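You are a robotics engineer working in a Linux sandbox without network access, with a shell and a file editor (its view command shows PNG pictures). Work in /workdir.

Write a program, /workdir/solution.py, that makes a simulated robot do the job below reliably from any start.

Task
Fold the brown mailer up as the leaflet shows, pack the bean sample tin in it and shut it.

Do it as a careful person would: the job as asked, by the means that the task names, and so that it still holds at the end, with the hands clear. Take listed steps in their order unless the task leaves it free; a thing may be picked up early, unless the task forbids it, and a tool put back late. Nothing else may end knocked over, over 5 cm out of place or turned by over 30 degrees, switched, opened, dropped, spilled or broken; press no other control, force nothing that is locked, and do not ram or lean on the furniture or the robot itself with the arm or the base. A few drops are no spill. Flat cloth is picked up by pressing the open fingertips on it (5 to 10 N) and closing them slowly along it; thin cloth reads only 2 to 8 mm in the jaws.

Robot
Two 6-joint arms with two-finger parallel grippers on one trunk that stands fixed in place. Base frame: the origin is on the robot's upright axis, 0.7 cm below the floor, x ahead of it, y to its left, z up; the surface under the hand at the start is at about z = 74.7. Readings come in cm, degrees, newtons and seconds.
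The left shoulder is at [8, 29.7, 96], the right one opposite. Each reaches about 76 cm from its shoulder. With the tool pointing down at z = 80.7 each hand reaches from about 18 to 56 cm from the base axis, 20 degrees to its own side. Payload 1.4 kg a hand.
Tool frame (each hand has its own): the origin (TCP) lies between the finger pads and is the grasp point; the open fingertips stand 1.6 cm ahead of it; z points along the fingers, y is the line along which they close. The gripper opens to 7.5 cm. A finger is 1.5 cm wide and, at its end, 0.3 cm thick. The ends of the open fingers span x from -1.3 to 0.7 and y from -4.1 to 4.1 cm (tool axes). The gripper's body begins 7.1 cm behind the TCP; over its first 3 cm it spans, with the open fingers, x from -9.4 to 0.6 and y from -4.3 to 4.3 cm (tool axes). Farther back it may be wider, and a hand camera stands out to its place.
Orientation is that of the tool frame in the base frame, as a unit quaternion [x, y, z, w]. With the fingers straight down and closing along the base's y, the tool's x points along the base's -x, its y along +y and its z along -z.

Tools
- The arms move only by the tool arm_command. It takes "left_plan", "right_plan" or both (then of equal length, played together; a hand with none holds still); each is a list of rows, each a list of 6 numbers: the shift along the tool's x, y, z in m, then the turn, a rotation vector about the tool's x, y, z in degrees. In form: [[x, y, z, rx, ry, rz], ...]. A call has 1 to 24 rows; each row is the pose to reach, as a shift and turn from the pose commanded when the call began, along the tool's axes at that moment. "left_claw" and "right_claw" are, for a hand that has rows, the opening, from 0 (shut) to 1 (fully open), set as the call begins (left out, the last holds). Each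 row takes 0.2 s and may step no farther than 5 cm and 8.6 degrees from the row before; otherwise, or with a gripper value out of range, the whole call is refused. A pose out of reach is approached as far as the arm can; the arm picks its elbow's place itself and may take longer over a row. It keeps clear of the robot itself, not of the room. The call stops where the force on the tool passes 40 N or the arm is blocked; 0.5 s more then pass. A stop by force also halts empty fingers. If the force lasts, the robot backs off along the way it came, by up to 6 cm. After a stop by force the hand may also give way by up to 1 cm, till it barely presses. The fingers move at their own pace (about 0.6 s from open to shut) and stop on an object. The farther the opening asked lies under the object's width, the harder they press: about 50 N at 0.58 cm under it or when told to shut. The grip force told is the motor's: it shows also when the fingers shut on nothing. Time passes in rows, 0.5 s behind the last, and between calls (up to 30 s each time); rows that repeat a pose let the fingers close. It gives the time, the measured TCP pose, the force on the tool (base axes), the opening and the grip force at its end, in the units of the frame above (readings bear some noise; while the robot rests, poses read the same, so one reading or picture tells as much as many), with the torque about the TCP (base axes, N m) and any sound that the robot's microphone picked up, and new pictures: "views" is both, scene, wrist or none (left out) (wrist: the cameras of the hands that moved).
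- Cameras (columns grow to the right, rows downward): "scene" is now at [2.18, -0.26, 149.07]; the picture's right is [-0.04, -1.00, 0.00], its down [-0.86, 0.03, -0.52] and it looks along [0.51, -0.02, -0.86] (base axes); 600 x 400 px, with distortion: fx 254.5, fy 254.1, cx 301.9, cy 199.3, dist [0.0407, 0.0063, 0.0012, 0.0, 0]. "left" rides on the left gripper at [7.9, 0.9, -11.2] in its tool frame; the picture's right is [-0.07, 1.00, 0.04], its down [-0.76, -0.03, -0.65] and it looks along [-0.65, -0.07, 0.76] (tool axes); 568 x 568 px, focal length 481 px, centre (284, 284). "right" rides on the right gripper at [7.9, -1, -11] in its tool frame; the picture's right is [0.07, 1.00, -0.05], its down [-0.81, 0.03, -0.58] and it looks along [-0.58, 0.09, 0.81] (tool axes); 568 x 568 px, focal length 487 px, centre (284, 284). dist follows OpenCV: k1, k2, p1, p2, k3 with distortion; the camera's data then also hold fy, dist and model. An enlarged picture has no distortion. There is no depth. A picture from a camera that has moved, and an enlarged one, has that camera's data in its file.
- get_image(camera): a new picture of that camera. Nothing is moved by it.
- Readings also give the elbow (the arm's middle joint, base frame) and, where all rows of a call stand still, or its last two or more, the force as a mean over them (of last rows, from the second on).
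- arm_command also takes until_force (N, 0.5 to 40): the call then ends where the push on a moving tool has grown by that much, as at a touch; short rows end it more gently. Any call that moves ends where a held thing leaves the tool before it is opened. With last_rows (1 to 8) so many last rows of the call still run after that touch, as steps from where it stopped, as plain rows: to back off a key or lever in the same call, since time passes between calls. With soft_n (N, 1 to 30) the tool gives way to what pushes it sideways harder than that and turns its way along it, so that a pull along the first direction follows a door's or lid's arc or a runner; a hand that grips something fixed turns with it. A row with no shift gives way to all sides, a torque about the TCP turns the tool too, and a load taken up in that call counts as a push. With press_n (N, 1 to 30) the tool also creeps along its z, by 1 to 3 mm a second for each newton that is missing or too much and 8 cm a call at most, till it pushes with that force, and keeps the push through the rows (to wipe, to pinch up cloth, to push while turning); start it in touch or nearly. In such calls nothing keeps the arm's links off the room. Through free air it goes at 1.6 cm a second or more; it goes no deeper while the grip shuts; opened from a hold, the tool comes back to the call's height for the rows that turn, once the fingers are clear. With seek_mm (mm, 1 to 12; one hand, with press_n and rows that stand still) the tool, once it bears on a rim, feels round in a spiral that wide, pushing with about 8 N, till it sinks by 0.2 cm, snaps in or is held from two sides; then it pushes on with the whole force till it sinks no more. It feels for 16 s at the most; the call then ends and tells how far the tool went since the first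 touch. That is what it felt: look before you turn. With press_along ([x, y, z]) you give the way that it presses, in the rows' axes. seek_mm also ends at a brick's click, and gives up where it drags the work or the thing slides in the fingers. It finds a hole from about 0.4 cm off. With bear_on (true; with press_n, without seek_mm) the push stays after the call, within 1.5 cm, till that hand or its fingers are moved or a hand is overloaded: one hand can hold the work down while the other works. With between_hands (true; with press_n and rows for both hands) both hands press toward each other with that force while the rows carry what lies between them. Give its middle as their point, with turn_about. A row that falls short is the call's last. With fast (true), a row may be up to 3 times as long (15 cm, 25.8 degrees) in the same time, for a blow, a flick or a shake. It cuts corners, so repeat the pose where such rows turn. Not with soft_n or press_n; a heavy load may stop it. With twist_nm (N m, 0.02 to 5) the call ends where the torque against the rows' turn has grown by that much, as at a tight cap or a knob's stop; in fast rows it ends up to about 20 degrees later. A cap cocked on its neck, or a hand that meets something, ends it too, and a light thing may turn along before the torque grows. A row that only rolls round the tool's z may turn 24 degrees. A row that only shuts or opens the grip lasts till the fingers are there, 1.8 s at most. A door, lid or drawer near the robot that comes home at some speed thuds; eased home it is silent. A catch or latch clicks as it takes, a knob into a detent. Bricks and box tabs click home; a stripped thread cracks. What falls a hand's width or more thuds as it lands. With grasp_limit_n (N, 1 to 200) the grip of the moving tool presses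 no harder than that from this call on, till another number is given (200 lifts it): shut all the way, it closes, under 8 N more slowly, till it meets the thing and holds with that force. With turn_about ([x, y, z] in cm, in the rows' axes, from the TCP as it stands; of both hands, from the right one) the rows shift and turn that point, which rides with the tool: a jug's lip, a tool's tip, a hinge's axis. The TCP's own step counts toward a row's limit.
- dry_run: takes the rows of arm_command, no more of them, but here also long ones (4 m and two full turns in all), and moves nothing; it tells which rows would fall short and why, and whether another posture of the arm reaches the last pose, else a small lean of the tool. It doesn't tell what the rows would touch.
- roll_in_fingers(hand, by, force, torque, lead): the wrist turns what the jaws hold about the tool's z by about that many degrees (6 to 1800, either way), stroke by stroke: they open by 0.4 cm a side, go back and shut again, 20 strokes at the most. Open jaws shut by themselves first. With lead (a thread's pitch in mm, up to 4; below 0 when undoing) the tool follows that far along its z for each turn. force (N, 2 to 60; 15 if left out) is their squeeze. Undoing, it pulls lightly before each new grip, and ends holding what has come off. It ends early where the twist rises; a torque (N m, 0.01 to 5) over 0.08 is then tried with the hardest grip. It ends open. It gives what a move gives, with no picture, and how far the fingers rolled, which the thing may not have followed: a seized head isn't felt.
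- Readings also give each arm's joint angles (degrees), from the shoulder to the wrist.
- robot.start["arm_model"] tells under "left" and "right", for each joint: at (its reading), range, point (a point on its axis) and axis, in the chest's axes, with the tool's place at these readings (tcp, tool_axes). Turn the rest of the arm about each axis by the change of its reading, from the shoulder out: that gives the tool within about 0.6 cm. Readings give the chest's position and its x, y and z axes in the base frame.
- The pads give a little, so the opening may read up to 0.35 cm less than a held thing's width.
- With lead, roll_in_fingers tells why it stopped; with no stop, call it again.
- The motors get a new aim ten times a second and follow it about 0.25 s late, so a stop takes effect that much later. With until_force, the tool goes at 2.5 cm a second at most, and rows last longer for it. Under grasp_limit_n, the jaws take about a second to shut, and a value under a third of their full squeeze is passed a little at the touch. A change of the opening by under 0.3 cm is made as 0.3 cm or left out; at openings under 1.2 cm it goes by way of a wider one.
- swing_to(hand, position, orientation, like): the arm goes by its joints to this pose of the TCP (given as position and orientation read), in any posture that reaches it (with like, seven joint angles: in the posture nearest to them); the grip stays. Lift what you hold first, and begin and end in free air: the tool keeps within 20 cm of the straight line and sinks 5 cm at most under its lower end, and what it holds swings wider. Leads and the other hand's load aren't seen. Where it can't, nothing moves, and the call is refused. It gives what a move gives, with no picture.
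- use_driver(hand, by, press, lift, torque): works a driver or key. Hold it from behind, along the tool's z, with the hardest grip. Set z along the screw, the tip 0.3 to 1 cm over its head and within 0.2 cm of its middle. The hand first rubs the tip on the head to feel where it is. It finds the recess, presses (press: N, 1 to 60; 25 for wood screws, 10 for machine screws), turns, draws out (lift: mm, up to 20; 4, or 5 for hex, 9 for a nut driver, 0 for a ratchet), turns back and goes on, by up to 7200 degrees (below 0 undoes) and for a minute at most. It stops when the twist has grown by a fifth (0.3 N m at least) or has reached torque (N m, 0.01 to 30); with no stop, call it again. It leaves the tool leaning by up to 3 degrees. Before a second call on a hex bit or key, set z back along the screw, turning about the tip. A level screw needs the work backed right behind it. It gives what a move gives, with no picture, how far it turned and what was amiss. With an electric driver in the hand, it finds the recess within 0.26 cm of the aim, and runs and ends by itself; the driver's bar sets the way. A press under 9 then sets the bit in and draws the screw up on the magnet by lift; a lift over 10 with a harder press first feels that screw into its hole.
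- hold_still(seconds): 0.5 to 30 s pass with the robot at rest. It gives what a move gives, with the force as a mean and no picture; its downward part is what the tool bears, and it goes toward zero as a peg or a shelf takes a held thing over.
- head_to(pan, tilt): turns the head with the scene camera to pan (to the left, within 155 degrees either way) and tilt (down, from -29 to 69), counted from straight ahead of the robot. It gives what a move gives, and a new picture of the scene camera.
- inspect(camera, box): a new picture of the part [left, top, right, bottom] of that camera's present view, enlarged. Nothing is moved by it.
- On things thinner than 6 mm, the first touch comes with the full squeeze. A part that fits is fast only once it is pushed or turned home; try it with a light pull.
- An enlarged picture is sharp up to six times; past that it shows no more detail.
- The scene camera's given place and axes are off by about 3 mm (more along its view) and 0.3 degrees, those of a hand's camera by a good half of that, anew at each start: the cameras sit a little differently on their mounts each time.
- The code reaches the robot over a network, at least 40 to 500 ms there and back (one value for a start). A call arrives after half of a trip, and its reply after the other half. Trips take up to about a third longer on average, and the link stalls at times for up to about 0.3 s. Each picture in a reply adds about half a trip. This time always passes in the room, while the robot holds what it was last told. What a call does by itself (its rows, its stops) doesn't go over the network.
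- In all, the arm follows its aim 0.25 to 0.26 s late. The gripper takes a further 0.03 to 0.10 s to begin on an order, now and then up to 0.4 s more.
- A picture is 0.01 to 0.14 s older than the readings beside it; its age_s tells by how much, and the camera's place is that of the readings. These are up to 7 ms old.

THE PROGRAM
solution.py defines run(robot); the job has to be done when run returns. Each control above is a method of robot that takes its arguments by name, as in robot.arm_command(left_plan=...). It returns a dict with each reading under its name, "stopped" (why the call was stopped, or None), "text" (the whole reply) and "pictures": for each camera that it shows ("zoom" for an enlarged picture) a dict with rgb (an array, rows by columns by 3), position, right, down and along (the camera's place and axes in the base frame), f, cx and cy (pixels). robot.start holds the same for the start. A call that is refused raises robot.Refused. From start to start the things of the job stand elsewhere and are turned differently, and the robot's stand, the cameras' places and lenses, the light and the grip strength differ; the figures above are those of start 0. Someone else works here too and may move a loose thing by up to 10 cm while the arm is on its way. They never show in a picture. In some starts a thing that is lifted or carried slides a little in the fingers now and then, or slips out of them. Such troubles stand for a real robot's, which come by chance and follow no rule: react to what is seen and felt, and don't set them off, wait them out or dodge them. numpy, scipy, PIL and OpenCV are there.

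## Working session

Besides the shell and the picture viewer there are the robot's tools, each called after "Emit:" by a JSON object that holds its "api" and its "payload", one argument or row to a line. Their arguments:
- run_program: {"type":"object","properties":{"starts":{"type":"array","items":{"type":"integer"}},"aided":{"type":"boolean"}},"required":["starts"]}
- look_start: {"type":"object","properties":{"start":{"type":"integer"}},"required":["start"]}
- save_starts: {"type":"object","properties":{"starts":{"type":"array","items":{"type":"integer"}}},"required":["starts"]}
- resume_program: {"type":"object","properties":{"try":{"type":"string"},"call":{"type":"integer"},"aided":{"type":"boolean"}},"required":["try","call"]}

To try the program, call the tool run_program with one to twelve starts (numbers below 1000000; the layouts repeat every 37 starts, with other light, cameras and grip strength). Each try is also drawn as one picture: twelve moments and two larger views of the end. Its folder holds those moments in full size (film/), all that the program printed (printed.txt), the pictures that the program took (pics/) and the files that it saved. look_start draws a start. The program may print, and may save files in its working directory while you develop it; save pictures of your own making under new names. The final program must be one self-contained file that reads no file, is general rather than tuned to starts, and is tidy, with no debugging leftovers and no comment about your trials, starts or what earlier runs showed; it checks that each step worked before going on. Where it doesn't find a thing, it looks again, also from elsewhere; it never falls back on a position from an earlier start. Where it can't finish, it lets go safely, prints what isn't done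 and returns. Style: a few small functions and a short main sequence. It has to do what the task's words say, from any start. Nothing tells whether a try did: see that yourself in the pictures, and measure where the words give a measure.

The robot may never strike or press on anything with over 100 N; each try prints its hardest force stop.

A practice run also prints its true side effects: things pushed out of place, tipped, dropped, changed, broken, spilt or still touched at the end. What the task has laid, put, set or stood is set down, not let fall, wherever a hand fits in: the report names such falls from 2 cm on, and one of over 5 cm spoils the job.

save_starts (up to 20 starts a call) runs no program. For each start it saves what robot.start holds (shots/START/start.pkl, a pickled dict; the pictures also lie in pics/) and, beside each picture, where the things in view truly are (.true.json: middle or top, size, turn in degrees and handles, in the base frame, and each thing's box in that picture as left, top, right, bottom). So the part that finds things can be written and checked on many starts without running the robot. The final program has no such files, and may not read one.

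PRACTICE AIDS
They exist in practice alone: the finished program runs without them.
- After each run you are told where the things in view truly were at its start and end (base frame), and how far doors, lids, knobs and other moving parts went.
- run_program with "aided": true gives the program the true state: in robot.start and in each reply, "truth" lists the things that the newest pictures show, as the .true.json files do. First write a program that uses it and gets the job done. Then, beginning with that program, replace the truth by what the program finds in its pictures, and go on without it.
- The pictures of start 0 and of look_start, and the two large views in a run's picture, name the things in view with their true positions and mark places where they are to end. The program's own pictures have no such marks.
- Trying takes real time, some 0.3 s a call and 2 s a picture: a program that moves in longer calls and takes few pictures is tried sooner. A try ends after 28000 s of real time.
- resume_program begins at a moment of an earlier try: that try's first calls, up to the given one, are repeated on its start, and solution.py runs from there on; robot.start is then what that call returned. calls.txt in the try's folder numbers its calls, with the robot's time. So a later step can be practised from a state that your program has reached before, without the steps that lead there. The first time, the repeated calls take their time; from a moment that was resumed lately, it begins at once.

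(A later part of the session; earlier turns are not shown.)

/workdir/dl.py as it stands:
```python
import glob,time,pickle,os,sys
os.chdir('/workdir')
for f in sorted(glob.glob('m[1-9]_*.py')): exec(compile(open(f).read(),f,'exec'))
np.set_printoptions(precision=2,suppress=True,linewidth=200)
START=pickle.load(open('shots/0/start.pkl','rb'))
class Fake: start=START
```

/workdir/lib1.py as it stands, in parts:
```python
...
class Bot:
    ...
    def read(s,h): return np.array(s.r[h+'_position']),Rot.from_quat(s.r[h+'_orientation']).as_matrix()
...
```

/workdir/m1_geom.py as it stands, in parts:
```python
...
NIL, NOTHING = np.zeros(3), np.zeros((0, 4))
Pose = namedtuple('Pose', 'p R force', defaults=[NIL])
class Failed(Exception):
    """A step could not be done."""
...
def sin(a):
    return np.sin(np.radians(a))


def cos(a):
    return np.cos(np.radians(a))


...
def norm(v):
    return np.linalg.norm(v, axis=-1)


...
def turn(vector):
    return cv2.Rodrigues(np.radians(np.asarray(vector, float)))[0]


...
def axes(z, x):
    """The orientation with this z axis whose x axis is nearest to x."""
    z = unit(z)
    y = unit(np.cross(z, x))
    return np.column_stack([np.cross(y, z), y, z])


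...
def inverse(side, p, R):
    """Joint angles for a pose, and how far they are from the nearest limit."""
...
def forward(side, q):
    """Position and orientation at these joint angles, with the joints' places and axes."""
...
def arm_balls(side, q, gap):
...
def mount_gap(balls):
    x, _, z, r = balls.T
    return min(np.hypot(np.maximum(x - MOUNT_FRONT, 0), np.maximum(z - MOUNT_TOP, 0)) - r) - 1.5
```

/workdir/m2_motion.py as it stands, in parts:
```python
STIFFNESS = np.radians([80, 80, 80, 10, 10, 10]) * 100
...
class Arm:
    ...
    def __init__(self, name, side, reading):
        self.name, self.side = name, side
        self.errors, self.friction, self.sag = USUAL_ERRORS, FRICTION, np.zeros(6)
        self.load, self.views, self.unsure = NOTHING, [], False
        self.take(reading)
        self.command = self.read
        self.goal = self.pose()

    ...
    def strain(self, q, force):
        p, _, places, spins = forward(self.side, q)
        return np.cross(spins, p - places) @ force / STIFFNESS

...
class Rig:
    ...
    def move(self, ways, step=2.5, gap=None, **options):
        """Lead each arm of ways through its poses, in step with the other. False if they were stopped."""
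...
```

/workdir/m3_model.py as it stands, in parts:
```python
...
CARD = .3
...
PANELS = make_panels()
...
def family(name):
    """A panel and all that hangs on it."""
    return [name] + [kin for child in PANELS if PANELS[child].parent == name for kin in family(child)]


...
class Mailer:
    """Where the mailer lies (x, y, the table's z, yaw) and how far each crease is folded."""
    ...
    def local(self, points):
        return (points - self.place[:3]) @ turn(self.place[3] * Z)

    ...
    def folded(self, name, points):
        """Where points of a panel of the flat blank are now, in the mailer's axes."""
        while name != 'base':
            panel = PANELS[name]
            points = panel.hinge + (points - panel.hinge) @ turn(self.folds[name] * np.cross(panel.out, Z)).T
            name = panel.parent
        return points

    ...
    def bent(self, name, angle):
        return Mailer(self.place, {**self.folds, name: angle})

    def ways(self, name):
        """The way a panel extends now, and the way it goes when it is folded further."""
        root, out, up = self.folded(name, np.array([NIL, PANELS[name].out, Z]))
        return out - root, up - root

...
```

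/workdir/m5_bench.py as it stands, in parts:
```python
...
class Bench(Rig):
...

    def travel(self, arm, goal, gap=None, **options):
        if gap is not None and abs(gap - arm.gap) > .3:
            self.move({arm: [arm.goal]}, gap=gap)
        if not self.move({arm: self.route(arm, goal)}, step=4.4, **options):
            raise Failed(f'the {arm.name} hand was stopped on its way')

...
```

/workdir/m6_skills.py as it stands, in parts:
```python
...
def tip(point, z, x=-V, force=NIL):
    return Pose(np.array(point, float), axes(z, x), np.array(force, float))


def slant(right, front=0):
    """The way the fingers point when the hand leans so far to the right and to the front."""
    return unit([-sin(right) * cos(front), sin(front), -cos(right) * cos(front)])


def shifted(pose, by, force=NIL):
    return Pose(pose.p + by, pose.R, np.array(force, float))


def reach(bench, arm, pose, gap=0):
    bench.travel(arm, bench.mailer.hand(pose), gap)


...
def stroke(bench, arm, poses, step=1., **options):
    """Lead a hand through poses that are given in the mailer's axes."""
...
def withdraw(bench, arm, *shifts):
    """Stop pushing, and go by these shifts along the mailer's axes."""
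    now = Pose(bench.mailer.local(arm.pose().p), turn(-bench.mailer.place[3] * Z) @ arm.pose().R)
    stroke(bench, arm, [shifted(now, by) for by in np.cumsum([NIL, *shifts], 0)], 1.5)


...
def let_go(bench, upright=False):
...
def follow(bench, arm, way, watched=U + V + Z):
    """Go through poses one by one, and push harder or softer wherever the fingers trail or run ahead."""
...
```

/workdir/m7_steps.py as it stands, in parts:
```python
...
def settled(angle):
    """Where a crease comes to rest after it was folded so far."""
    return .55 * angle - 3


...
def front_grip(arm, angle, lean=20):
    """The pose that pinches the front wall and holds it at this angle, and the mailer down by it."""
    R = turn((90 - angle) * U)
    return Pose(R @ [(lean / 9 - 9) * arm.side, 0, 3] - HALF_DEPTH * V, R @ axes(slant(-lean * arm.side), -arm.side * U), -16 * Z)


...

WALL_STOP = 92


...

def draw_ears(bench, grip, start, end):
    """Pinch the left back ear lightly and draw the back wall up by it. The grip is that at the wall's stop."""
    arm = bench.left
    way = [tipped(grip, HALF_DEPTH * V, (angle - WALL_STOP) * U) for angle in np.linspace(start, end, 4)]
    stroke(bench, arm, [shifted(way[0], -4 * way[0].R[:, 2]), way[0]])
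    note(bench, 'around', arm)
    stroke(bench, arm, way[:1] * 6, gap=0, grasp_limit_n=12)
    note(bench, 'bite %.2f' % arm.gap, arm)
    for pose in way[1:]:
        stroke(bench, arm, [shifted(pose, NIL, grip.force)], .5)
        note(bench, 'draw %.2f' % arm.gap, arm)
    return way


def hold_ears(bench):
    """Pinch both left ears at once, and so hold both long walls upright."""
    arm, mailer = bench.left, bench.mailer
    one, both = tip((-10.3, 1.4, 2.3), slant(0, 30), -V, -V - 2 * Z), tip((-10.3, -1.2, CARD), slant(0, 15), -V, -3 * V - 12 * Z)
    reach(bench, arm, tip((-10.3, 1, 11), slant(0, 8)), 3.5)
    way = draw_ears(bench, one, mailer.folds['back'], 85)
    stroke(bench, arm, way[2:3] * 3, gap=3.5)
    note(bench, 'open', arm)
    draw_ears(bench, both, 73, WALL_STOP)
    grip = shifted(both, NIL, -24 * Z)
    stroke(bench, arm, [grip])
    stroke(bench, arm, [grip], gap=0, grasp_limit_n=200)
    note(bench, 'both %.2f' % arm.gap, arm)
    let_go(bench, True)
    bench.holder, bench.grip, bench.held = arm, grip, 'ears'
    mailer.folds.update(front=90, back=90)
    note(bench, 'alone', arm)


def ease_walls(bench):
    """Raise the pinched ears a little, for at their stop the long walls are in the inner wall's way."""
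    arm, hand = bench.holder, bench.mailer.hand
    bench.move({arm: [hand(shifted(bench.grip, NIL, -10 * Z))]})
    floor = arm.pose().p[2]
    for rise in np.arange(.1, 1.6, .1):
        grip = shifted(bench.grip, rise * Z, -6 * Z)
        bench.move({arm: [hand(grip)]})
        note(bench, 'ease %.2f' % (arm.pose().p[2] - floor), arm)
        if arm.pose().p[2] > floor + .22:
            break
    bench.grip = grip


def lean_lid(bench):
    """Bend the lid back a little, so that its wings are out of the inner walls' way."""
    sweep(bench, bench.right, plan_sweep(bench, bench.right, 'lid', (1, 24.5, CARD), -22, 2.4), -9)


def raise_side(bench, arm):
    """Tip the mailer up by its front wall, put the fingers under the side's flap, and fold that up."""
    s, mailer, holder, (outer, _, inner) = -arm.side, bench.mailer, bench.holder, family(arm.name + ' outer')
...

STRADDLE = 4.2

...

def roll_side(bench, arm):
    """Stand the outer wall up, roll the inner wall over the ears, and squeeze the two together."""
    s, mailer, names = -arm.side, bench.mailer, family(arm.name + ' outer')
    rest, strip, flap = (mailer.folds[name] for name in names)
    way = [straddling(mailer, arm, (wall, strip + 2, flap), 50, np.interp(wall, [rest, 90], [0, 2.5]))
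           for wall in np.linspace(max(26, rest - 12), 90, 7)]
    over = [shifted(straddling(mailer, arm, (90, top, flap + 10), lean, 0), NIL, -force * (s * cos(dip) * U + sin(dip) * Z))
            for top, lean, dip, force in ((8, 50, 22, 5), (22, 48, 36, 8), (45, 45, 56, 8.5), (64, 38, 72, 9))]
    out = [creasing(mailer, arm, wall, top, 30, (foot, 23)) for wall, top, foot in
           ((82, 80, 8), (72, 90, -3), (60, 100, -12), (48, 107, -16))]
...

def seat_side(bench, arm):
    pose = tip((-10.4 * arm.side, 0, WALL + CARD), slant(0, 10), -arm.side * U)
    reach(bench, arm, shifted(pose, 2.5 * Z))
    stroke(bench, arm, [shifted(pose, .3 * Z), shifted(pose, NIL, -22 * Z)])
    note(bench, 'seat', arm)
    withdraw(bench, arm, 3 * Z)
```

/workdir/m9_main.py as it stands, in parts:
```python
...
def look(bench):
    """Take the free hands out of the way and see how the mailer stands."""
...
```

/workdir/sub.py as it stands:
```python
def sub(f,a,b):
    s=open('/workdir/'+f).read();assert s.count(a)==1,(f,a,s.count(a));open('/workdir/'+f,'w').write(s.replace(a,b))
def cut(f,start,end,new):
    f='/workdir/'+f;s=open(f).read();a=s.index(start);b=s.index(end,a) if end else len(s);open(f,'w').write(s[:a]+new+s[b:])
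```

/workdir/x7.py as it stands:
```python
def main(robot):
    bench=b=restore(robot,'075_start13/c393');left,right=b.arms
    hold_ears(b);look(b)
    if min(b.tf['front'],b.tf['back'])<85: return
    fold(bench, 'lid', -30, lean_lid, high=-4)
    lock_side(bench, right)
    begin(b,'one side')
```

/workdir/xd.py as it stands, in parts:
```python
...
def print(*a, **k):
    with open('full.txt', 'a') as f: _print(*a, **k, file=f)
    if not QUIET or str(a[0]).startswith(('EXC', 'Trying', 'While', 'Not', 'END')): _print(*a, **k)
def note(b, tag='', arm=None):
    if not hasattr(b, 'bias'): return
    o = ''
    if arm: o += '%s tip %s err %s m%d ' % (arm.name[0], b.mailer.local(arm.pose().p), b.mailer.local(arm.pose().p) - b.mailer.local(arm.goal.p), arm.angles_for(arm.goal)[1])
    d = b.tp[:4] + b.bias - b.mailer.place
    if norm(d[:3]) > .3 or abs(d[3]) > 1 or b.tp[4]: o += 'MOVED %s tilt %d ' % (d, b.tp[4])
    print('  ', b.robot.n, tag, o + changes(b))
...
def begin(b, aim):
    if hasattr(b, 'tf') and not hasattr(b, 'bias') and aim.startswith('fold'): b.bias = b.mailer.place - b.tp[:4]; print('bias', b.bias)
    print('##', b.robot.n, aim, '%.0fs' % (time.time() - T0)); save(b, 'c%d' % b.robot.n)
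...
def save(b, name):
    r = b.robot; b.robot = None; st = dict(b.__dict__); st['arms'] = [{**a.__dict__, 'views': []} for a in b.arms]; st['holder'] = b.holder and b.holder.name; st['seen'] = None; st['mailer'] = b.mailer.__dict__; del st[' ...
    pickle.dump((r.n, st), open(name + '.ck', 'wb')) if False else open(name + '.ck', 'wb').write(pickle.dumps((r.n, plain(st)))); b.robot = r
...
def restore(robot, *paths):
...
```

Emit:
{"api": "resume_program", "payload": {
  "try": "075_start13",
  "call": 393,
  "aided": true
}}

```text
start 13: the program ran to its end; ended at 1058 s after 23 calls; force stops 0; side effects: roast box is still touched; roast box left front ear is still touched; roast box left back ear is still touched; roast box left side is still touched; picture: runs/087_start13/film.png
truly, at the start (base frame, cm): brown mailer middle [37.8, 7.5, 74.4], turned -59.0 degrees; bean sample tin middle [61.8, -21.2, 75.9], turned -91.0 degrees; brown mailer inside top [38.2, 7.7, 74.5], turned -59.0 degrees; brown mailer left outer wall middle [30.6, 19.5, 74.4], turned to 0.0 degrees (shut 90.0, open 0.0); brown mailer left front ear middle [22.6, 14.1, 74.4], turned to -0.0 degrees (shut 90.0, open 0.0); brown mailer left wall top middle [28.8, 22.5, 74.4], turned to 0.0 degrees (shut 90.0, open 0.0); brown mailer front wall middle [29.4, 2.5, 74.4], turned to 0.0 degrees (shut 90.0, open 0.0); brown mailer left inner wall middle [27.0, 25.4, 74.4], turned to 0.0 degrees (shut 90.0, open 0.0); brown mailer left back ear middle [39.1, 24.0, 74.4], turned to 0.0 degrees (shut 90.0, open 0.0); brown mailer back wall middle [46.2, 12.6, 74.4], turned to -0.0 degrees (shut 90.0, open 0.0); brown mailer right outer wall middle [45.1, -4.5,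 74.4], turned to 0.0 degrees (shut 90.0, open 0.0); brown mailer left lid wing middle [48.4, 28.0, 74.4], turned to 0.0 degrees (shut 90.0, open 0.0); brown mailer right front ear middle [36.5, -9.0, 74.4], turned to -0.0 degrees (shut 90.0, open 0.0); brown mailer lid middle [54.5, 17.5, 74.4], turned to -0.0 degrees (shut 90.0, open 0.0); brown mailer right back ear middle [53.1, 1.0, 74.4], turned to 0.0 degrees (shut 90.0, open 0.0); brown mailer right wall top middle [46.9, -7.5, 74.4], turned to 0.0 degrees (shut 90.0, open 0.0)
truly, at the end (base frame, cm): brown mailer middle [41.6, 0.6, 74.4], turned -88.0 degrees; bean sample tin middle [49.9, -32.1, 75.9], turned -92.0 degrees; brown mailer inside top [42.0, 0.6, 74.5], turned -88.0 degrees; brown mailer left front ear middle [37.7, 11.0, 77.3], turned to 88.7 degrees (shut 90.0, open 0.0); brown mailer left outer wall middle [41.1, 14.6, 74.4], turned to 0.2 degrees (shut 90.0, open 0.0); brown mailer left wall top middle [41.0, 18.1, 74.4], turned to 1.1 degrees (shut 90.0, open 0.0); brown mailer left inner wall middle [40.9, 21.5, 74.5], turned to 1.0 degrees (shut 90.0, open 0.0); brown mailer front wall middle [35.0, 0.4, 77.5], turned to 91.7 degrees (shut 90.0, open 0.0); brown mailer back wall middle [49.4, 0.8, 77.3], turned to 67.7 degrees (shut 90.0, open 0.0); brown mailer left lid wing middle [52.8, 13.0, 86.4], turned to 0.2 degrees (shut 90.0, open 0.0); brown mailer lid middle [53.1, 0.9, 86.2], turned to -0.2 degrees (shut 90.0, open 0.0); brown mailer right front ear middle [38.3, -9.9, 77.3], turned to 91.2 degrees (shut 90.0, open 0.0); brown mailer right back ear middle [46.9, -9.8, 78.3], turned to 89.2 degrees (shut 90.0, open 0.0); brown mailer right outer wall middle [42.0, -12.6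, 76.5], turned to 41.7 degrees (shut 90.0, open 0.0); brown mailer right wall top middle [42.1, -15.2, 78.8], turned to 1.2 degrees (shut 90.0, open 0.0); brown mailer tuck flap middle [56.7, 1.1, 94.8], turned to -0.0 degrees (shut 90.0, open 0.0)
truly, parts that move: brown mailer left outer wall turns from 90 (shut) to 0 (open) degrees: 0 at the start, 0 to 0.3 on the way, 0.2 at the end; brown mailer left front ear turns from 90 (shut) to 0 (open) degrees: -0 at the start, -0 to 91.6 on the way, 88.7 at the end; brown mailer left wall top turns from 90 (shut) to 0 (open) degrees: 0 at the start, 0 to 1.1 on the way, 1.1 at the end; brown mailer front wall turns from 90 (shut) to 0 (open) degrees: 0 at the start, 0 to 92 on the way, 91.7 at the end; brown mailer left inner wall turns from 90 (shut) to 0 (open) degrees: 0 at the start, 0 to 1.1 on the way, 1 at the end; brown mailer left back ear turns from 90 (shut) to 0 (open) degrees: 0 at the start, 0 to 93.5 on the way, 88.5 at the end; brown mailer back wall turns from 90 (shut) to 0 (open) degrees: -0 at the start, -0 to 84.8 on the way, 67.7 at the end; brown mailer right outer wall turns from 90 (shut) to 0 (open) degrees: 0 at the start, 0 to 41.8 on the way, 41.7 at the end
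END 123s
```

```bash
cd /workdir && ./ft 087 13
```

```text
from 075_start13/c393 .11828427124747566
 397 around l tip [-10.2 3.9 5.2] err [.1 -.1 .1] m14 front=90 
 398 bite .59 l tip [-10.2 4.2 5.3] err [.1 .2 .2] m14 
 399 draw .25 l tip [-10.4 3.2 4.7] err [-.1 .1 .2] m34 back=63 LbackE=90 
 400 draw .25 l tip [-10.4 2.5 4] err [-.1 .2 .2] m52 back=74 
 401 draw .25 l tip [-10.3 2 3.1] err [0 .2 .2] m62 back=85 
 402 open l tip [-10.3 2.5 3.9] err [0 .2 .1] m52 back=71 
 403 around l tip [-10.4 -.7 2.7] err [-.1 0 -.1] m35 back=68 
 404 bite .55 l tip [-10.4 -.7 2.8] err [-.1 0 -.1] m35 
 405 draw .25 l tip [-10.4 -.5 2.4] err [-.1 .4 .4] m45 front=91 LfrontE=88 
 406 draw .23 l tip [-10.4 -.4 2.1] err [-.1 .7 1] m56 front=92 
 407 draw .25 l tip [-10.4 -.5 1.9] err [-.1 .7 1.6] m62 
 409 both .21 l tip [-10.3 -.7 .1] err [0 .5 -.2] m62 
 412 alone l tip [-10.3 -.7 .1] err [0 .5 -.2] m62 
 LOOK 0 moved [0 0 -.5] 
```

```bash
cd /workdir && python3 - <<'E'
from PIL import Image
import numpy as np
a=np.array(Image.open('start0/pics/000_left.png').convert('RGB')).astype(float)
b=np.array(Image.open('runs/080_start13/film.png').convert('RGB').crop((760,600,1160,1000)).resize((568,568))).astype(float)
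c=np.hstack([a,b]); c=255*(np.clip(c/90,0,1))**.7
Image.fromarray(c.astype('uint8')).save('pics/fing.png')
E
```

```text
(no output)
```

View /workdir/pics/fing.png

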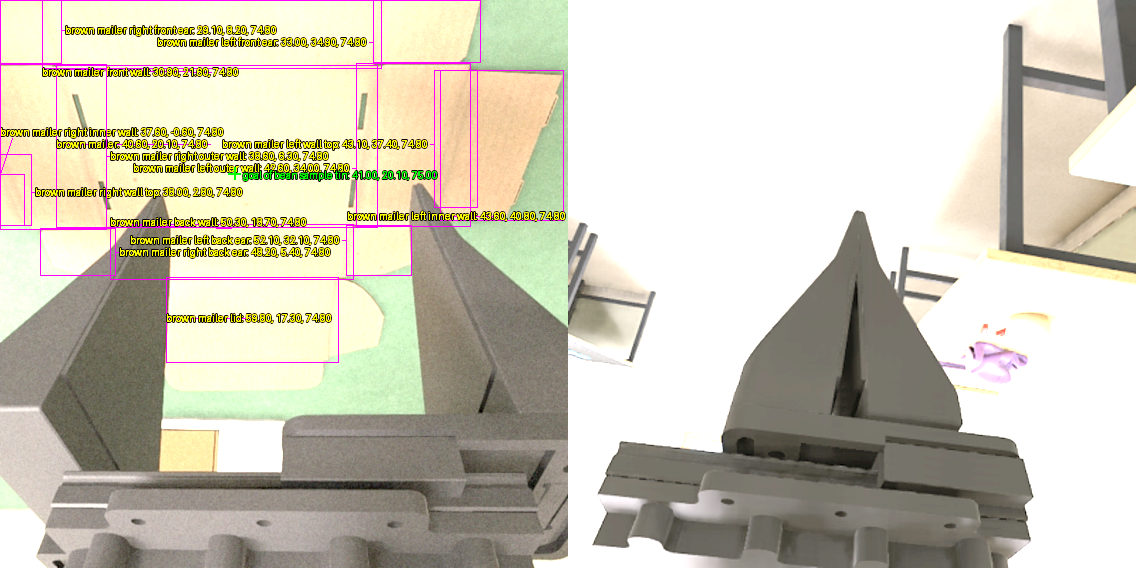

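```bash
cd /workdir
cat > e.py <<'E'
from sub import *
import shutil
shutil.copy('old/c9/m6_skills.py','m6_skills.py')
cut('m7_steps.py','def draw_ears','def lean_lid','''def hold_ears(bench):
    """Lay the fingers' slanted edges in the notch between the left ears, and so hold both long walls upright."""
    arm, mailer, R = bench.left, bench.mailer, turn(-10 * Z) @ axes(slant(-36, 12), U)

    def bearing(back, spot, force):
        point = mailer.bent('back', back).folded('left back ear', np.array([*spot, CARD / 2]))
        return Pose(point - 1.5 * V - R @ FINGER_EDGE, R, force * NOTCH_PUSH)
    way = [bearing(back, (-13.7, 12.5), push) for back, push in zip(np.linspace(mailer.folds['back'], 92, 4), (3, 5, 7, 9))]
    grip = bearing(92, (-15.3, 11.9), 22)
    reach(bench, arm, shifted(way[0], 3.5 * Z - 3 * V - 2 * U), 1.2)
    bench.grip = front_grip(bench.holder, 93)
    stroke(bench, arm, [shifted(way[0], 1.2 * Z)])
    for pose in way + [shifted(grip, NIL, push * NOTCH_PUSH + along * V) for push, along in ((12, -5), (18, -7), (18, 8), (22, 0))]:
        stroke(bench, arm, [pose], .5)
        note(bench, 'notch', arm)
    let_go(bench, True)
    bench.holder, bench.grip, bench.held = arm, grip._replace(p=mailer.local(arm.pose().p)), 'ears'
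    mailer.folds.update(front=90, back=90)
    note(bench, 'alone', arm)


def ease_walls(bench):
    """Let the ears rise a little, for at their stop the long walls are in the inner wall's way."""
    arm, hand = bench.holder, bench.mailer.hand

    def height_at(push):
        bench.grip = shifted(bench.grip, NIL, push * NOTCH_PUSH)
        bench.move({arm: [hand(bench.grip)]})
        return (arm.pose().p + arm.pose().R @ FINGER_EDGE)[2]
    floor = height_at(7)
    for push in np.arange(3, -8, -.6):
        rise = height_at(push) - floor
        note(bench, 'ease %.1f %.2f' % (push, rise), arm)
        if rise > .3:
            break
    height_at(push + 2.5)
    note(bench, 'eased', arm)


''')
sub('m7_steps.py','WALL_STOP = 92\n','FINGER_EDGE, NOTCH_PUSH = np.array([-3.1, 0, -3.2]), U / 6 - Z\n')
E
python3 e.py && ./mk x7.py
```

```text
(no output)
```

Emit:
{"api": "resume_program", "payload": {
  "try": "075_start13",
  "call": 393,
  "aided": true
}}

```text
start 13: the program ran to its end; ended at 1164 s after 75 calls; force stops 0; side effects: roast box left back ear is still touched; picture: runs/088_start13/film.png
truly, at the start (base frame, cm): brown mailer middle [37.8, 7.5, 74.4], turned -59.0 degrees; bean sample tin middle [61.8, -21.2, 75.9], turned -91.0 degrees; brown mailer inside top [38.2, 7.7, 74.5], turned -59.0 degrees; brown mailer left outer wall middle [30.6, 19.5, 74.4], turned to 0.0 degrees (shut 90.0, open 0.0); brown mailer left front ear middle [22.6, 14.1, 74.4], turned to -0.0 degrees (shut 90.0, open 0.0); brown mailer left wall top middle [28.8, 22.5, 74.4], turned to 0.0 degrees (shut 90.0, open 0.0); brown mailer front wall middle [29.4, 2.5, 74.4], turned to 0.0 degrees (shut 90.0, open 0.0); brown mailer left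 inner wall middle [27.0, 25.4, 74.4], turned to 0.0 degrees (shut 90.0, open 0.0); brown mailer left back ear middle [39.1, 24.0, 74.4], turned to 0.0 degrees (shut 90.0, open 0.0); brown mailer back wall middle [46.2, 12.6, 74.4], turned to -0.0 degrees (shut 90.0, open 0.0); brown mailer right outer wall middle [45.1, -4.5, 74.4], turned to 0.0 degrees (shut 90.0, open 0.0); brown mailer left lid wing middle [48.4, 28.0, 74.4], turned to 0.0 degrees (shut 90.0, open 0.0); brown mailer right front ear middle [36.5, -9.0, 74.4], turned to -0.0 degrees (shut 90.0, open 0.0); brown mailer lid middle [54.5, 17.5, 74.4], turned to -0.0 degrees (shut 90.0, open 0.0); brown mailer right back ear middle [53.1, 1.0, 74.4], turned to 0.0 degrees (shut 90.0, open 0.0); brown mailer right wall top middle [46.9, -7.5, 74.4], turned to 0.0 degrees (shut 90.0, open 0.0)
truly, at the end (base frame, cm): brown mailer middle [41.5, 1.0, 74.4], turned -88.0 degrees; bean sample tin middle [49.9, -32.1, 75.9], turned -92.0 degrees; brown mailer inside top [41.9, 1.0, 74.5], turned -88.0 degrees; brown mailer left back ear middle [45.0, 11.5, 77.6], turned to 92.5 degrees (shut 90.0, open 0.0); brown mailer left front ear middle [35.0, 11.2, 78.6], turned to 91.6 degrees (shut 90.0, open 0.0); brown mailer left outer wall middle [40.9, 15.0, 74.4], turned to 0.5 degrees (shut 90.0, open 0.0); brown mailer back wall middle [48.4, 1.3, 77.5], turned to 85.7 degrees (shut 90.0, open 0.0); brown mailer front wall middle [33.0, 0.7, 76.9], turned to 53.4 degrees (shut 90.0, open 0.0); brown mailer left wall top middle [40.8, 18.5, 74.4], turned to 1.0 degrees (shut 90.0, open 0.0); brown mailer left lid wing middle [49.5, 13.4, 87.2], turned to 0.2 degrees (shut 90.0, open 0.0); brown mailer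 lid middle [49.9, 1.3, 87.0], turned to -7.6 degrees (shut 90.0, open 0.0); brown mailer left inner wall middle [40.7, 21.9, 74.6], turned to 1.0 degrees (shut 90.0, open 0.0); brown mailer right front ear middle [35.8, -9.6, 78.6], turned to 91.4 degrees (shut 90.0, open 0.0); brown mailer right inner wall middle [41.9, -10.7, 81.3], turned to 44.5 degrees (shut 90.0, open 0.0); brown mailer right outer wall middle [42.0, -11.8, 76.9], turned to 51.2 degrees (shut 90.0, open 0.0); brown mailer tuck flap middle [51.8, 1.4, 96.1], turned to -0.0 degrees (shut 90.0, open 0.0)
truly, parts that move: brown mailer left outer wall turns from 90 (shut) to 0 (open) degrees: 0 at the start, 0 to 2.9 on the way, 0.5 at the end; brown mailer left front ear turns from 90 (shut) to 0 (open) degrees: -0 at the start, -0 to 96.7 on the way, 91.6 at the end; brown mailer left wall top turns from 90 (shut) to 0 (open) degrees: 0 at the start, 0 to 1.1 on the way, 1 at the end; brown mailer front wall turns from 90 (shut) to 0 (open) degrees: 0 at the start, 0 to 92 on the way, 53.4 at the end; brown mailer left inner wall turns from 90 (shut) to 0 (open) degrees: 0 at the start, 0 to 1.1 on the way, 1 at the end; brown mailer left back ear turns from 90 (shut) to 0 (open) degrees: 0 at the start, 0 to 103.6 on the way, 92.5 at the end; brown mailer back wall turns from 90 (shut) to 0 (open) degrees: -0 at the start, -0 to 92 on the way, 85.7 at the end; brown mailer right outer wall turns from 90 (shut) to 0 (open) degrees: 0 at the start, 0 to 90.5 on the way, 51.2 at the end
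END 253s
```

```bash
cd /workdir && ./ft 088 13
```

```text
from 075_start13/c393 .11828427124747566
 398 notch l tip [-5.2 5.1 7] err [.8 -.5 1] m22 front=92 back=59 LbackE=104 
 399 notch l tip [-5.5 2.7 5.8] err [.4 -1.4 -.2] m21 back=79 LbackE=99 
 400 notch l tip [-5.8 1.3 4.9] err [.2 -1.2 -.8] m21 back=92 LbackE=95 
 401 notch l tip [-5.7 1.3 4.8] err [.3 .1 -.2] m20 
 402 notch l tip [-5.9 -.2 4.1] err [0 .2 -.3] m19 back=90 
 403 notch l tip [-5.7 -.3 4] err [.2 .1 -.4] m19 
 404 notch l tip [-6.1 0 4.1] err [-.2 .4 -.3] m19 
 405 notch l tip [-5.8 -.2 3.9] err [0 .1 -.5] m19 
 408 alone l tip [-5.8 -.3 3.9] err [0 .1 -.5] m19 
 LOOK 0 moved [0 0 .2] 
## 411 lid 84s
 plan lid [.2 .1 0 0] [(30, 60, -120), (30, 60, -120), (30, 60, -120), (30, 60, -120)]
 419 top r tip [1.1 10.8 17.1] err [.1 -.1 -.1] m59 lid=-21 
 LOOK 1 moved [0 0 0] lid=-8 
## 423 roll 133s
 433 up r tip [12.1 -1.9 7.6] err [-.1 .1 .2] m36 Router=90 Rtop=4 
 434 over r tip [11.4 -2.5 7.3] err [-.3 -.5 -0] m36 Rtop=13 Rinner=9 
 435 over r tip [10.7 -2.4 7.2] err [-.5 -.4 -0] m37 Rtop=27 
 436 over r tip [10.1 -2.4 6.5] err [-.3 -.4 -.2] m37 Rtop=49 
 437 over r tip [9.9 -2.3 5.9] err [-.2 -.3 -.3] m39 Rtop=68 Rinner=13 
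 446 ease 3.0 .02 l tip [-5.9 .1 4.3] err [-.1 .3 .4] m19 Rtop=79 Rinner=4 
 447 ease 2.4 .03 l tip [-5.9 .1 4.3] err [0 .3 .4] m19 back=88 Router=88 
 448 ease 1.8 .04 l tip [-5.9 0 4.3] err [-.1 .3 .4] m19 
 449 ease 1.2 .07 l tip [-5.8 0 4.4] err [0 .3 .4] m19 front=91 back=86 
 450 ease .6 .25 l tip [-5.6 -.1 4.6] err [.2 .1 .7] m19 front=89 back=83 LfrontE=95 
 451 ease -.0 .32 l tip [-5.5 -.2 4.8] err [.4 0 .8] m19 front=88 
 452 eased l tip [-5.5 -.1 4.7] err [.4 .1 .8] m19 
 453 home r tip [9.7 -2.8 4.2] err [-.4 -.8 -.7] m42 back=84 Rtop=90 Rinner=31 
 454 down 3.63 r tip [9.4 -2.3 3.2] err [-.4 -1 -.2] m57 back=86 Rtop=98 Rinner=44 
 455 shut 1.74 r tip [9.9 -1.9 3.4] err [-.6 -.6 0] m56 MOVED [.1 .4 .1 1.3] tilt 1 back=85 Rtop=89 Rinner=76 
 456 slide 1.70 87.6 r tip [9.9 -1.9 3.1] err [-.6 -.6 .3] m55 MOVED [.1 .4 0 1.3] 
 457 slide 1.68 86.7 r tip [9.8 -2 3.1] err [-.7 -.7 .9] m55 MOVED [.1 .4 0 1.3] Rinner=79 
 458 slide 1.66 85.3 r tip [9.8 -2 3.1] err [-.7 -.7 1.5] m55 MOVED [.1 .4 0 1.3] Rtop=85 
 460 off r tip [9.7 -4.4 9.7] err [-.2 .3 .3] m55 MOVED [-.2 .4 0 .1] front=53 back=86 Router=50 Rtop=54 Rinner=41 RfrontE=86 LfrontE=92 
 463 seat r tip [5.4 -.1 5.8] err [-5 -.1 -.7] m47 MOVED [-.2 .4 0 .1] front=74 Router=90 Rinner=45 RbackE=92 RfrontE=154 LbackE=92 
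 LOOK 2 moved [-.2 .4 -.2] front=53 Router=51 Rtop=58 RbackE=90 RfrontE=91 
## 467 one side 253s
```

```bash
cd /workdir
python3 - <<'E'
exec(open('/workdir/dl.py').read())
for side in (-1,1):
  for y in (-7,0,8,16):
    o=[]
    for x in (40,42):
      m=Mailer([x,y,74.2,-90])
      for lean in (42,48,54):
        p=m.hand(tip((-10.5*side,2.5,1.3),slant(0,lean),-V))
        q,mg=inverse(side,p.p,p.R); o.append('%d/%.1f'%(mg,mount_gap(arm_balls(side,q,1))))
    print(side,y,o,q.round())
E
```

```text
-1 -7 ['35/8.6', '29/7.5', '25/5.0', '39/10.6', '34/9.2', '29/6.6'] [ 26.  31. 145. -48. 110.  16.]
-1 0 ['44/8.6', '39/8.3', '35/5.9', '49/10.6', '43/9.9', '39/7.5'] [ 37.  34. 136. -38. 119.  24.]
-1 8 ['59/8.6', '55/8.3', '50/6.9', '60/10.6', '56/10.3', '52/8.5'] [ 46.  40. 121. -24. 126.  32.]
-1 16 ['56/8.6', '51/8.3', '46/7.7', '55/10.6', '52/10.3', '47/9.3'] [ 54.  48. 101.  -9. 131.  39.]
1 -7 ['58/8.6', '53/8.3', '48/6.8', '61/10.6', '56/10.3', '52/8.3'] [ 45.  39. 123. -26. 125.  31.]
1 0 ['44/8.6', '39/8.3', '35/5.9', '49/10.6', '43/9.9', '39/7.5'] [ 37.  34. 136. -38. 119.  24.]
1 8 ['34/8.6', '28/7.4', '24/4.8', '38/10.6', '33/9.1', '28/6.5'] [ 24.  31. 146. -49. 109.  14.]
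1 16 ['28/8.6', '22/6.8', '18/4.1', '33/10.6', '27/8.5', '22/5.9'] [  8.  30. 152. -56.  96.   4.]
```

```bash
cd /workdir && cat > e.py <<'E'
from sub import *
sub('m2_motion.py','''        p, _, places, spins = forward(self.side, q)
        return np.cross(spins, p - places) @ force / STIFFNESS''','''        p, R, places, spins = forward(self.side, q)
        return np.cross(spins, p + R @ self.contact - places) @ force / STIFFNESS''')
sub('m2_motion.py','self.load, self.views, self.unsure = NOTHING, [], False','self.load, self.contact, self.views, self.unsure = NOTHING, NIL, [], False')
cut('m7_steps.py','def ease_walls','def lean_lid','')
sub('m7_steps.py','''    stroke(bench, arm, [shifted(way[0], 1.2 * Z)])
''','''    stroke(bench, arm, [shifted(way[0], 1.2 * Z)])
    arm.contact = FINGER_EDGE
''')
sub('m5_bench.py','''    def travel(self, arm, goal, gap=None, **options):
''','''    def travel(self, arm, goal, gap=None, **options):
        arm.contact = NIL
''')
cut('m7_steps.py','STRADDLE = 4.2','def seat_side','''PALM_EDGE = np.array([.3, 0, -8.7])


def straddling(mailer, arm, wall, top, lean, spot=(19.7, -2), gap=4.2):
    """The pose with one finger on this spot of the inner wall and the other outside, and that finger's place."""
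    s, (outer, strip, inner) = -arm.side, family(arm.name + ' outer')
    state = mailer.bent(outer, wall).bent(strip, top).bent(inner, mailer.folds[inner] + 10 * (top > mailer.folds[strip] + 4))
    finger = state.folded(inner, np.array([spot[0] * s, spot[1], -.1]))
    return tip(finger + gap / 2 * (s * cos(lean) * U - sin(lean) * Z), slant(lean * s, 24)), finger


def creasing(mailer, arm, wall, top, lean, moments, *where):
    """The straddling pose whose push gives these moments at the outer wall's foot and at its top."""
    pose, finger = straddling(mailer, arm, wall, top, lean, *where)
    outer, strip, _ = family(arm.name + ' outer')
    levers = [np.cross(arm.side * V, finger - mailer.bent(outer, wall).folded(name, PANELS[name].hinge)) for name in (outer, strip)]
    return shifted(pose, NIL, np.linalg.solve([*levers, V], [*moments, 0]))


def crease_top(bench, arm):
    """Stand the outer wall up, bend its top crease over the ears, and fold that further while the wall leans out."""
    s, mailer, (outer, strip, _) = -arm.side, bench.mailer, family(arm.name + ' outer')
    rest = mailer.folds[outer]
    way = [creasing(mailer, arm, wall, mailer.folds[strip] + 2, 50, np.interp(wall, [rest, 90], [0, 2.5]) * np.array([8.85, 2.6]))
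           for wall in np.linspace(max(26, rest - 12), 90, 7)]
    way = [shifted(pose, NIL, np.interp(wall, [rest, 90], [0, 2.5]) * mailer.bent(outer, wall).ways(outer)[1])
           for pose, wall in zip(way, np.linspace(max(26, rest - 12), 90, 7))]
    over = [shifted(straddling(mailer, arm, 90, top, lean)[0], NIL, -force * (s * cos(dip) * U + sin(dip) * Z))
            for top, lean, dip, force in ((8, 50, 22, 5), (22, 48, 36, 8), (45, 45, 56, 8.5), (64, 38, 72, 9))]
    reach(bench, arm, shifted(way[0], 6 * s * U), 4.2)
    stroke(bench, arm, way[:1])
    follow(bench, arm, way[1:] + way[-1:])
    note(bench, 'up', arm)
    for pose in over:
        stroke(bench, arm, [pose], .3)
        if norm(mailer.local(arm.pose().p) - pose.p) > 2.3:
            raise Failed('the finger slid off the inner wall')
    note(bench, 'over', arm)
    follow(bench, arm, [creasing(mailer, arm, wall, top, 30, (foot, 23)) for wall, top, foot in
                        ((82, 80, 8), (72, 90, -3), (60, 100, -12), (48, 107, -16))], U)
    note(bench, 'out', arm)
    stroke(bench, arm, [creasing(mailer, arm, 50, top, 30, (0, moment)) for top, moment in ((85, 10), (60, 0), (35, 0))])
    mailer.folds.update({outer: 49, strip: settled(108)})
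    note(bench, 'creased', arm)


def roll_side(bench, arm):
    """Roll the inner wall over the ears, hold it to the outer wall, and press its tabs home with the palm."""
    s, mailer = -arm.side, bench.mailer
    rest, strip, _ = (mailer.folds[name] for name in family(arm.name + ' outer'))
    way = [creasing(mailer, arm, wall, top, lean, moments, (21.5, -1), 5.8) for wall, top, lean, *moments in
           ((rest, strip - 20, 30, 0, 0), (rest, strip, 30, 0, 0), (60, strip + 6, 30, 7, 3), (75, strip + 10, 28, 17, 5),
            (90, 68, 25, 28, 9), (90, 80, 18, 34, 26))]
    down = tip((9.3 * s, -.5, 3.5), slant(0, 26), -V, -3 * Z)
    around = tip((9.8 * s, 2.5, 1.8), slant(0, 48), -V)
    stroke(bench, arm, way[:1], gap=5.8)
    follow(bench, arm, way[1:], U)
    note(bench, 'home', arm)
    stroke(bench, arm, [down], .4)
    note(bench, 'down', arm)
    stroke(bench, arm, [around], .5, gap=4.4, grasp_limit_n=200)
    note(bench, 'around', arm)
    shut = shifted(around, .7 * s * U)
    stroke(bench, arm, [shut] * 4, gap=1.)
    note(bench, 'shut %.2f' % arm.gap, arm)
    arm.contact = PALM_EDGE
    for push in 6, 12, 18, 24:
        stroke(bench, arm, [shifted(shut, -.6 * Z, -push * Z)], .3)
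        note(bench, 'palm %.2f %.1f' % (arm.gap, bench.tf[arm.name + ' top']), arm)
    stroke(bench, arm, [shut])
    stroke(bench, arm, [shut] * 2, gap=2.8)
    withdraw(bench, arm, 6 * Z - 3 * V)
    note(bench, 'off', arm)
    mailer.folds.update(dict.fromkeys(family(arm.name + ' outer'), 90))


''')
sub('m9_main.py','''    roll_side(bench, arm)
''','''    crease_top(bench, arm)
    begin(bench, 'roll2')
    roll_side(bench, arm)
''')
E
python3 e.py && ./mk x7.py
```

```text
(no output)
```

Emit:
{"api": "resume_program", "payload": {
  "try": "075_start13",
  "call": 393,
  "aided": true
}}

```text
start 13: the program ran to its end; ended at 1169 s after 75 calls; force stops 0; side effects: roast box left front ear is still touched; roast box left back ear is still touched; picture: runs/089_start13/film.png
truly, at the start (base frame, cm): brown mailer middle [37.8, 7.5, 74.4], turned -59.0 degrees; bean sample tin middle [61.8, -21.2, 75.9], turned -91.0 degrees; brown mailer inside top [38.2, 7.7, 74.5], turned -59.0 degrees; brown mailer left outer wall middle [30.6, 19.5, 74.4], turned to 0.0 degrees (shut 90.0, open 0.0); brown mailer left front ear middle [22.6, 14.1, 74.4], turned to -0.0 degrees (shut 90.0, open 0.0); brown mailer left wall top middle [28.8, 22.5, 74.4], turned to 0.0 degrees (shut 90.0, open 0.0); brown mailer front wall middle [29.4, 2.5, 74.4], turned to 0.0 degrees (shut 90.0, open 0.0); brown mailer left inner wall middle [27.0, 25.4, 74.4], turned to 0.0 degrees (shut 90.0, open 0.0); brown mailer left back ear middle [39.1, 24.0, 74.4], turned to 0.0 degrees (shut 90.0, open 0.0); brown mailer back wall middle [46.2, 12.6, 74.4], turned to -0.0 degrees (shut 90.0, open 0.0); brown mailer right outer wall middle [45.1, -4.5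, 74.4], turned to 0.0 degrees (shut 90.0, open 0.0); brown mailer left lid wing middle [48.4, 28.0, 74.4], turned to 0.0 degrees (shut 90.0, open 0.0); brown mailer right front ear middle [36.5, -9.0, 74.4], turned to -0.0 degrees (shut 90.0, open 0.0); brown mailer lid middle [54.5, 17.5, 74.4], turned to -0.0 degrees (shut 90.0, open 0.0); brown mailer right back ear middle [53.1, 1.0, 74.4], turned to 0.0 degrees (shut 90.0, open 0.0); brown mailer right wall top middle [46.9, -7.5, 74.4], turned to 0.0 degrees (shut 90.0, open 0.0)
truly, at the end (base frame, cm): brown mailer middle [41.7, 0.8, 74.4], turned -87.0 degrees; bean sample tin middle [49.9, -32.1, 75.9], turned -92.0 degrees; brown mailer inside top [42.1, 0.8, 74.5], turned -87.0 degrees; brown mailer left front ear middle [37.5, 10.6, 77.3], turned to 99.1 degrees (shut 90.0, open 0.0); brown mailer left back ear middle [45.0, 11.2, 77.6], turned to 96.5 degrees (shut 90.0, open 0.0); brown mailer front wall middle [35.1, 0.4, 77.5], turned to 91.4 degrees (shut 90.0, open 0.0); brown mailer left outer wall middle [40.9, 14.8, 74.4], turned to 0.4 degrees (shut 90.0, open 0.0); brown mailer back wall middle [48.5, 1.2, 77.5], turned to 86.0 degrees (shut 90.0, open 0.0); brown mailer left wall top middle [40.7, 18.3, 74.4], turned to 0.9 degrees (shut 90.0, open 0.0); brown mailer left lid wing middle [49.4, 13.3, 87.2], turned to 0.2 degrees (shut 90.0, open 0.0); brown mailer lid middle [50.0, 1.3, 87.0], turned to -7.6 degrees (shut 90.0, open 0.0); brown mailer left inner wall middle [40.5, 21.7, 74.6], turned to 0.9 degrees (shut 90.0, open 0.0); brown mailer right inner wall middle [42.2, -9.2, 77.8], turned to 107.0 degrees (shut 90.0, open 0.0); brown mailer right wall top middle [42.3, -9.7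, 80.8], turned to 69.8 degrees (shut 90.0, open 0.0); brown mailer right outer wall middle [42.3, -10.0, 77.6], turned to 89.7 degrees (shut 90.0, open 0.0); brown mailer tuck flap middle [51.9, 1.4, 96.1], turned to -0.0 degrees (shut 90.0, open 0.0)
truly, parts that move: brown mailer left outer wall turns from 90 (shut) to 0 (open) degrees: 0 at the start, 0 to 0.4 on the way, 0.4 at the end; brown mailer left front ear turns from 90 (shut) to 0 (open) degrees: -0 at the start, -0 to 99.1 on the way, 99.1 at the end; brown mailer left wall top turns from 90 (shut) to 0 (open) degrees: 0 at the start, 0 to 1.1 on the way, 0.9 at the end; brown mailer front wall turns from 90 (shut) to 0 (open) degrees: 0 at the start, 0 to 92 on the way, 91.4 at the end; brown mailer left inner wall turns from 90 (shut) to 0 (open) degrees: 0 at the start, 0 to 1.1 on the way, 0.9 at the end; brown mailer left back ear turns from 90 (shut) to 0 (open) degrees: 0 at the start, 0 to 102.9 on the way, 96.5 at the end; brown mailer back wall turns from 90 (shut) to 0 (open) degrees: -0 at the start, -0 to 92 on the way, 86 at the end; brown mailer right outer wall turns from 90 (shut) to 0 (open) degrees: 0 at the start, 0 to 90.4 on the way, 89.7 at the end
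END 267s
```

```bash
cd /workdir && ./ft 089 13
```

```text
from 075_start13/c393 .11828427124747566
 398 notch l tip [-5.1 4.8 6.9] err [.8 -.8 1] m22 front=92 back=61 LbackE=103 
 399 notch l tip [-5.4 2.7 5.8] err [.5 -1.3 -.2] m21 back=80 LbackE=99 
 400 notch l tip [-5.7 1.4 5] err [.2 -1.2 -.7] m21 back=92 LbackE=94 
 401 notch l tip [-5.6 1.4 4.9] err [.3 .2 -.2] m20 
 402 notch l tip [-5.8 -.2 4.2] err [.1 .2 -.2] m19 back=89 
 403 notch l tip [-5.6 -.2 4.2] err [.2 .2 -.2] m19 
 404 notch l tip [-6 0 4.3] err [-.1 .4 -.1] m19 
 405 notch l tip [-5.8 -.2 4.1] err [.1 .1 -.3] m19 
 408 alone l tip [-5.6 -.4 4.2] err [.2 0 -.2] m19 back=87 
 LOOK 0 moved [0 0 .2] 
## 411 lid 82s
 plan lid [.1 .1 0 0] [(30, 60, -120), (30, 60, -120), (30, 60, -120), (30, 60, -120)]
 419 top r tip [1.1 11.6 16.8] err [.1 -.1 -.2] m60 lid=-22 
 LOOK 1 moved [0 0 0] lid=-8 LfrontE=94 
## 423 roll 132s
 433 up r tip [12.2 -1.8 7.6] err [-.1 .2 .2] m36 Router=90 Rtop=4 
 437 over r tip [10 -2.4 5.9] err [-.1 -.4 -.2] m39 Rtop=68 Rinner=13 
 441 out r tip [14.4 -2.4 4.9] err [-.1 -.4 .2] m40 Router=54 Rtop=106 Rinner=5 RbackE=85 
 442 creased r tip [16.8 -1.9 6.6] err [0 .1 .1] m41 Router=49 Rtop=58 Rinner=2 
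## 442 roll2 182s
 448 home r tip [8.5 -1.2 5.7] err [-.7 -.2 -.1] m51 Router=89 Rtop=74 Rinner=18 RbackE=90 
 449 down r tip [8.8 -1.3 3.1] err [-.5 -.8 -.4] m59 front=91 back=85 Rtop=92 Rinner=38 
 450 around r tip [8.9 1.4 1.3] err [-.9 -1.1 -.5] m42 back=86 Rtop=95 Rinner=51 
 >> stopped in row 6 (right hand): the held thing left the tool; the commanded pose is now the measured one
 452 shut 1.09 r tip [10.4 1.9 1.7] err [-.1 -.6 -.1] m41 Rtop=70 Rinner=108 LfrontE=98 
 453 palm 1.09 69.8 r tip [10.3 1.9 1.7] err [-.2 -.6 .5] m41 
 454 palm 1.09 69.8 r tip [10.4 2.1 1.7] err [-.1 -.4 .5] m41 
 455 palm 1.07 69.8 r tip [10.5 1.9 1.4] err [0 -.6 .2] m41 
 456 palm 1.07 69.8 r tip [10.6 1.6 1.1] err [.1 -.9 -.1] m41 
 459 off r tip [10.6 -.5 8] err [.1 .1 .1] m38 
 462 seat r tip [10.6 -.4 6.3] err [.2 -.4 -.2] m47 MOVED [0 .2 0 1.1] 
 LOOK 2 moved [0 .2 1.1] 
## 467 one side 267s
```

```bash
cd /workdir && cat > e.py <<'E'
from sub import *
cut('m7_steps.py','''    for push in 6, 12, 18, 24:''','''    withdraw(bench, arm, 6 * Z - 3 * V)''','''    for push, gap in (12, 1.), (22, 1.), (22, .65), (22, 0), (22, 1.4), (10, 1.4), (0, 2.8):
        stroke(bench, arm, [shifted(shut, -.6 * Z, -push * Z)] * 2, .3, gap=gap)
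        note(bench, 'palm %.2f %.1f %.1f %.1f lean %.1f' % (arm.gap, *[bench.tf[n] for n in family(arm.name + ' outer')], np.degrees(np.arccos(-arm.pose().R[2, 2]))), arm)
''')
E
python3 e.py && cat > x7.py <<'E'
def main(robot):
    bench=b=restore(robot,'089_start13/c442');left,right=b.arms
    roll_side(b,right);seat_side(b,right);look(b)
    begin(b,'one side')
E
./mk x7.py
```

```text
(no output)
```

Emit:
{"api": "resume_program", "payload": {
  "try": "089_start13",
  "call": 442,
  "aided": true
}}

```text
start 13: the program ran to its end; ended at 1167 s after 25 calls; force stops 0; side effects: roast box left front ear is still touched; roast box left back ear is still touched; picture: runs/090_start13/film.png
truly, at the start (base frame, cm): brown mailer middle [37.8, 7.5, 74.4], turned -59.0 degrees; bean sample tin middle [61.8, -21.2, 75.9], turned -91.0 degrees; brown mailer inside top [38.2, 7.7, 74.5], turned -59.0 degrees; brown mailer left outer wall middle [30.6, 19.5, 74.4], turned to 0.0 degrees (shut 90.0, open 0.0); brown mailer left front ear middle [22.6, 14.1, 74.4], turned to -0.0 degrees (shut 90.0, open 0.0); brown mailer left wall top middle [28.8, 22.5, 74.4], turned to 0.0 degrees (shut 90.0, open 0.0); brown mailer front wall middle [29.4, 2.5, 74.4], turned to 0.0 degrees (shut 90.0, open 0.0); brown mailer left inner wall middle [27.0, 25.4, 74.4], turned to 0.0 degrees (shut 90.0, open 0.0); brown mailer left back ear middle [39.1, 24.0, 74.4], turned to 0.0 degrees (shut 90.0, open 0.0); brown mailer back wall middle [46.2, 12.6, 74.4], turned to -0.0 degrees (shut 90.0, open 0.0); brown mailer right outer wall middle [45.1, -4.5, 74.4], turned to 0.0 degrees (shut 90.0, open 0.0); brown mailer left lid wing middle [48.4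, 28.0, 74.4], turned to 0.0 degrees (shut 90.0, open 0.0); brown mailer right front ear middle [36.5, -9.0, 74.4], turned to -0.0 degrees (shut 90.0, open 0.0); brown mailer lid middle [54.5, 17.5, 74.4], turned to -0.0 degrees (shut 90.0, open 0.0); brown mailer right back ear middle [53.1, 1.0, 74.4], turned to 0.0 degrees (shut 90.0, open 0.0); brown mailer right wall top middle [46.9, -7.5, 74.4], turned to 0.0 degrees (shut 90.0, open 0.0)
truly, at the end (base frame, cm): brown mailer middle [41.7, 0.8, 74.4], turned -87.0 degrees; bean sample tin middle [49.9, -32.1, 75.9], turned -92.0 degrees; brown mailer inside top [42.1, 0.9, 74.5], turned -87.0 degrees; brown mailer left front ear middle [37.5, 10.7, 77.3], turned to 98.2 degrees (shut 90.0, open 0.0); brown mailer left back ear middle [45.0, 11.3, 77.6], turned to 95.3 degrees (shut 90.0, open 0.0); brown mailer front wall middle [35.1, 0.5, 77.5], turned to 91.4 degrees (shut 90.0, open 0.0); brown mailer left outer wall middle [40.9, 14.8, 74.4], turned to 0.4 degrees (shut 90.0, open 0.0); brown mailer back wall middle [48.5, 1.2, 77.5], turned to 85.6 degrees (shut 90.0, open 0.0); brown mailer left wall top middle [40.7, 18.3, 74.4], turned to 1.0 degrees (shut 90.0, open 0.0); brown mailer left lid wing middle [49.5, 13.4, 87.2], turned to 0.2 degrees (shut 90.0, open 0.0); brown mailer lid middle [50.1, 1.3, 87.0], turned to -7.6 degrees (shut 90.0, open 0.0); brown mailer left inner wall middle [40.5, 21.7, 74.6], turned to 1.0 degrees (shut 90.0, open 0.0); brown mailer right inner wall middle [42.2, -9.2, 77.8], turned to 107.7 degrees (shut 90.0, open 0.0); brown mailer right wall top middle [42.2, -9.7, 80.8], turned to 69.7 degrees (shut 90.0, open 0.0); brown mailer right outer wall middle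 [42.3, -10.0, 77.6], turned to 89.8 degrees (shut 90.0, open 0.0); brown mailer tuck flap middle [52.1, 1.4, 96.1], turned to -0.0 degrees (shut 90.0, open 0.0)
truly, parts that move: brown mailer left outer wall turns from 90 (shut) to 0 (open) degrees: 0 at the start, 0 to 0.4 on the way, 0.4 at the end; brown mailer left front ear turns from 90 (shut) to 0 (open) degrees: -0 at the start, -0 to 98.2 on the way, 98.2 at the end; brown mailer left wall top turns from 90 (shut) to 0 (open) degrees: 0 at the start, 0 to 1.1 on the way, 1 at the end; brown mailer front wall turns from 90 (shut) to 0 (open) degrees: 0 at the start, 0 to 92 on the way, 91.4 at the end; brown mailer left inner wall turns from 90 (shut) to 0 (open) degrees: 0 at the start, 0 to 1.1 on the way, 1 at the end; brown mailer left back ear turns from 90 (shut) to 0 (open) degrees: 0 at the start, 0 to 102.9 on the way, 95.3 at the end; brown mailer back wall turns from 90 (shut) to 0 (open) degrees: -0 at the start, -0 to 92 on the way, 85.6 at the end; brown mailer right outer wall turns from 90 (shut) to 0 (open) degrees: 0 at the start, 0 to 90.4 on the way, 89.8 at the end
END 239s
```

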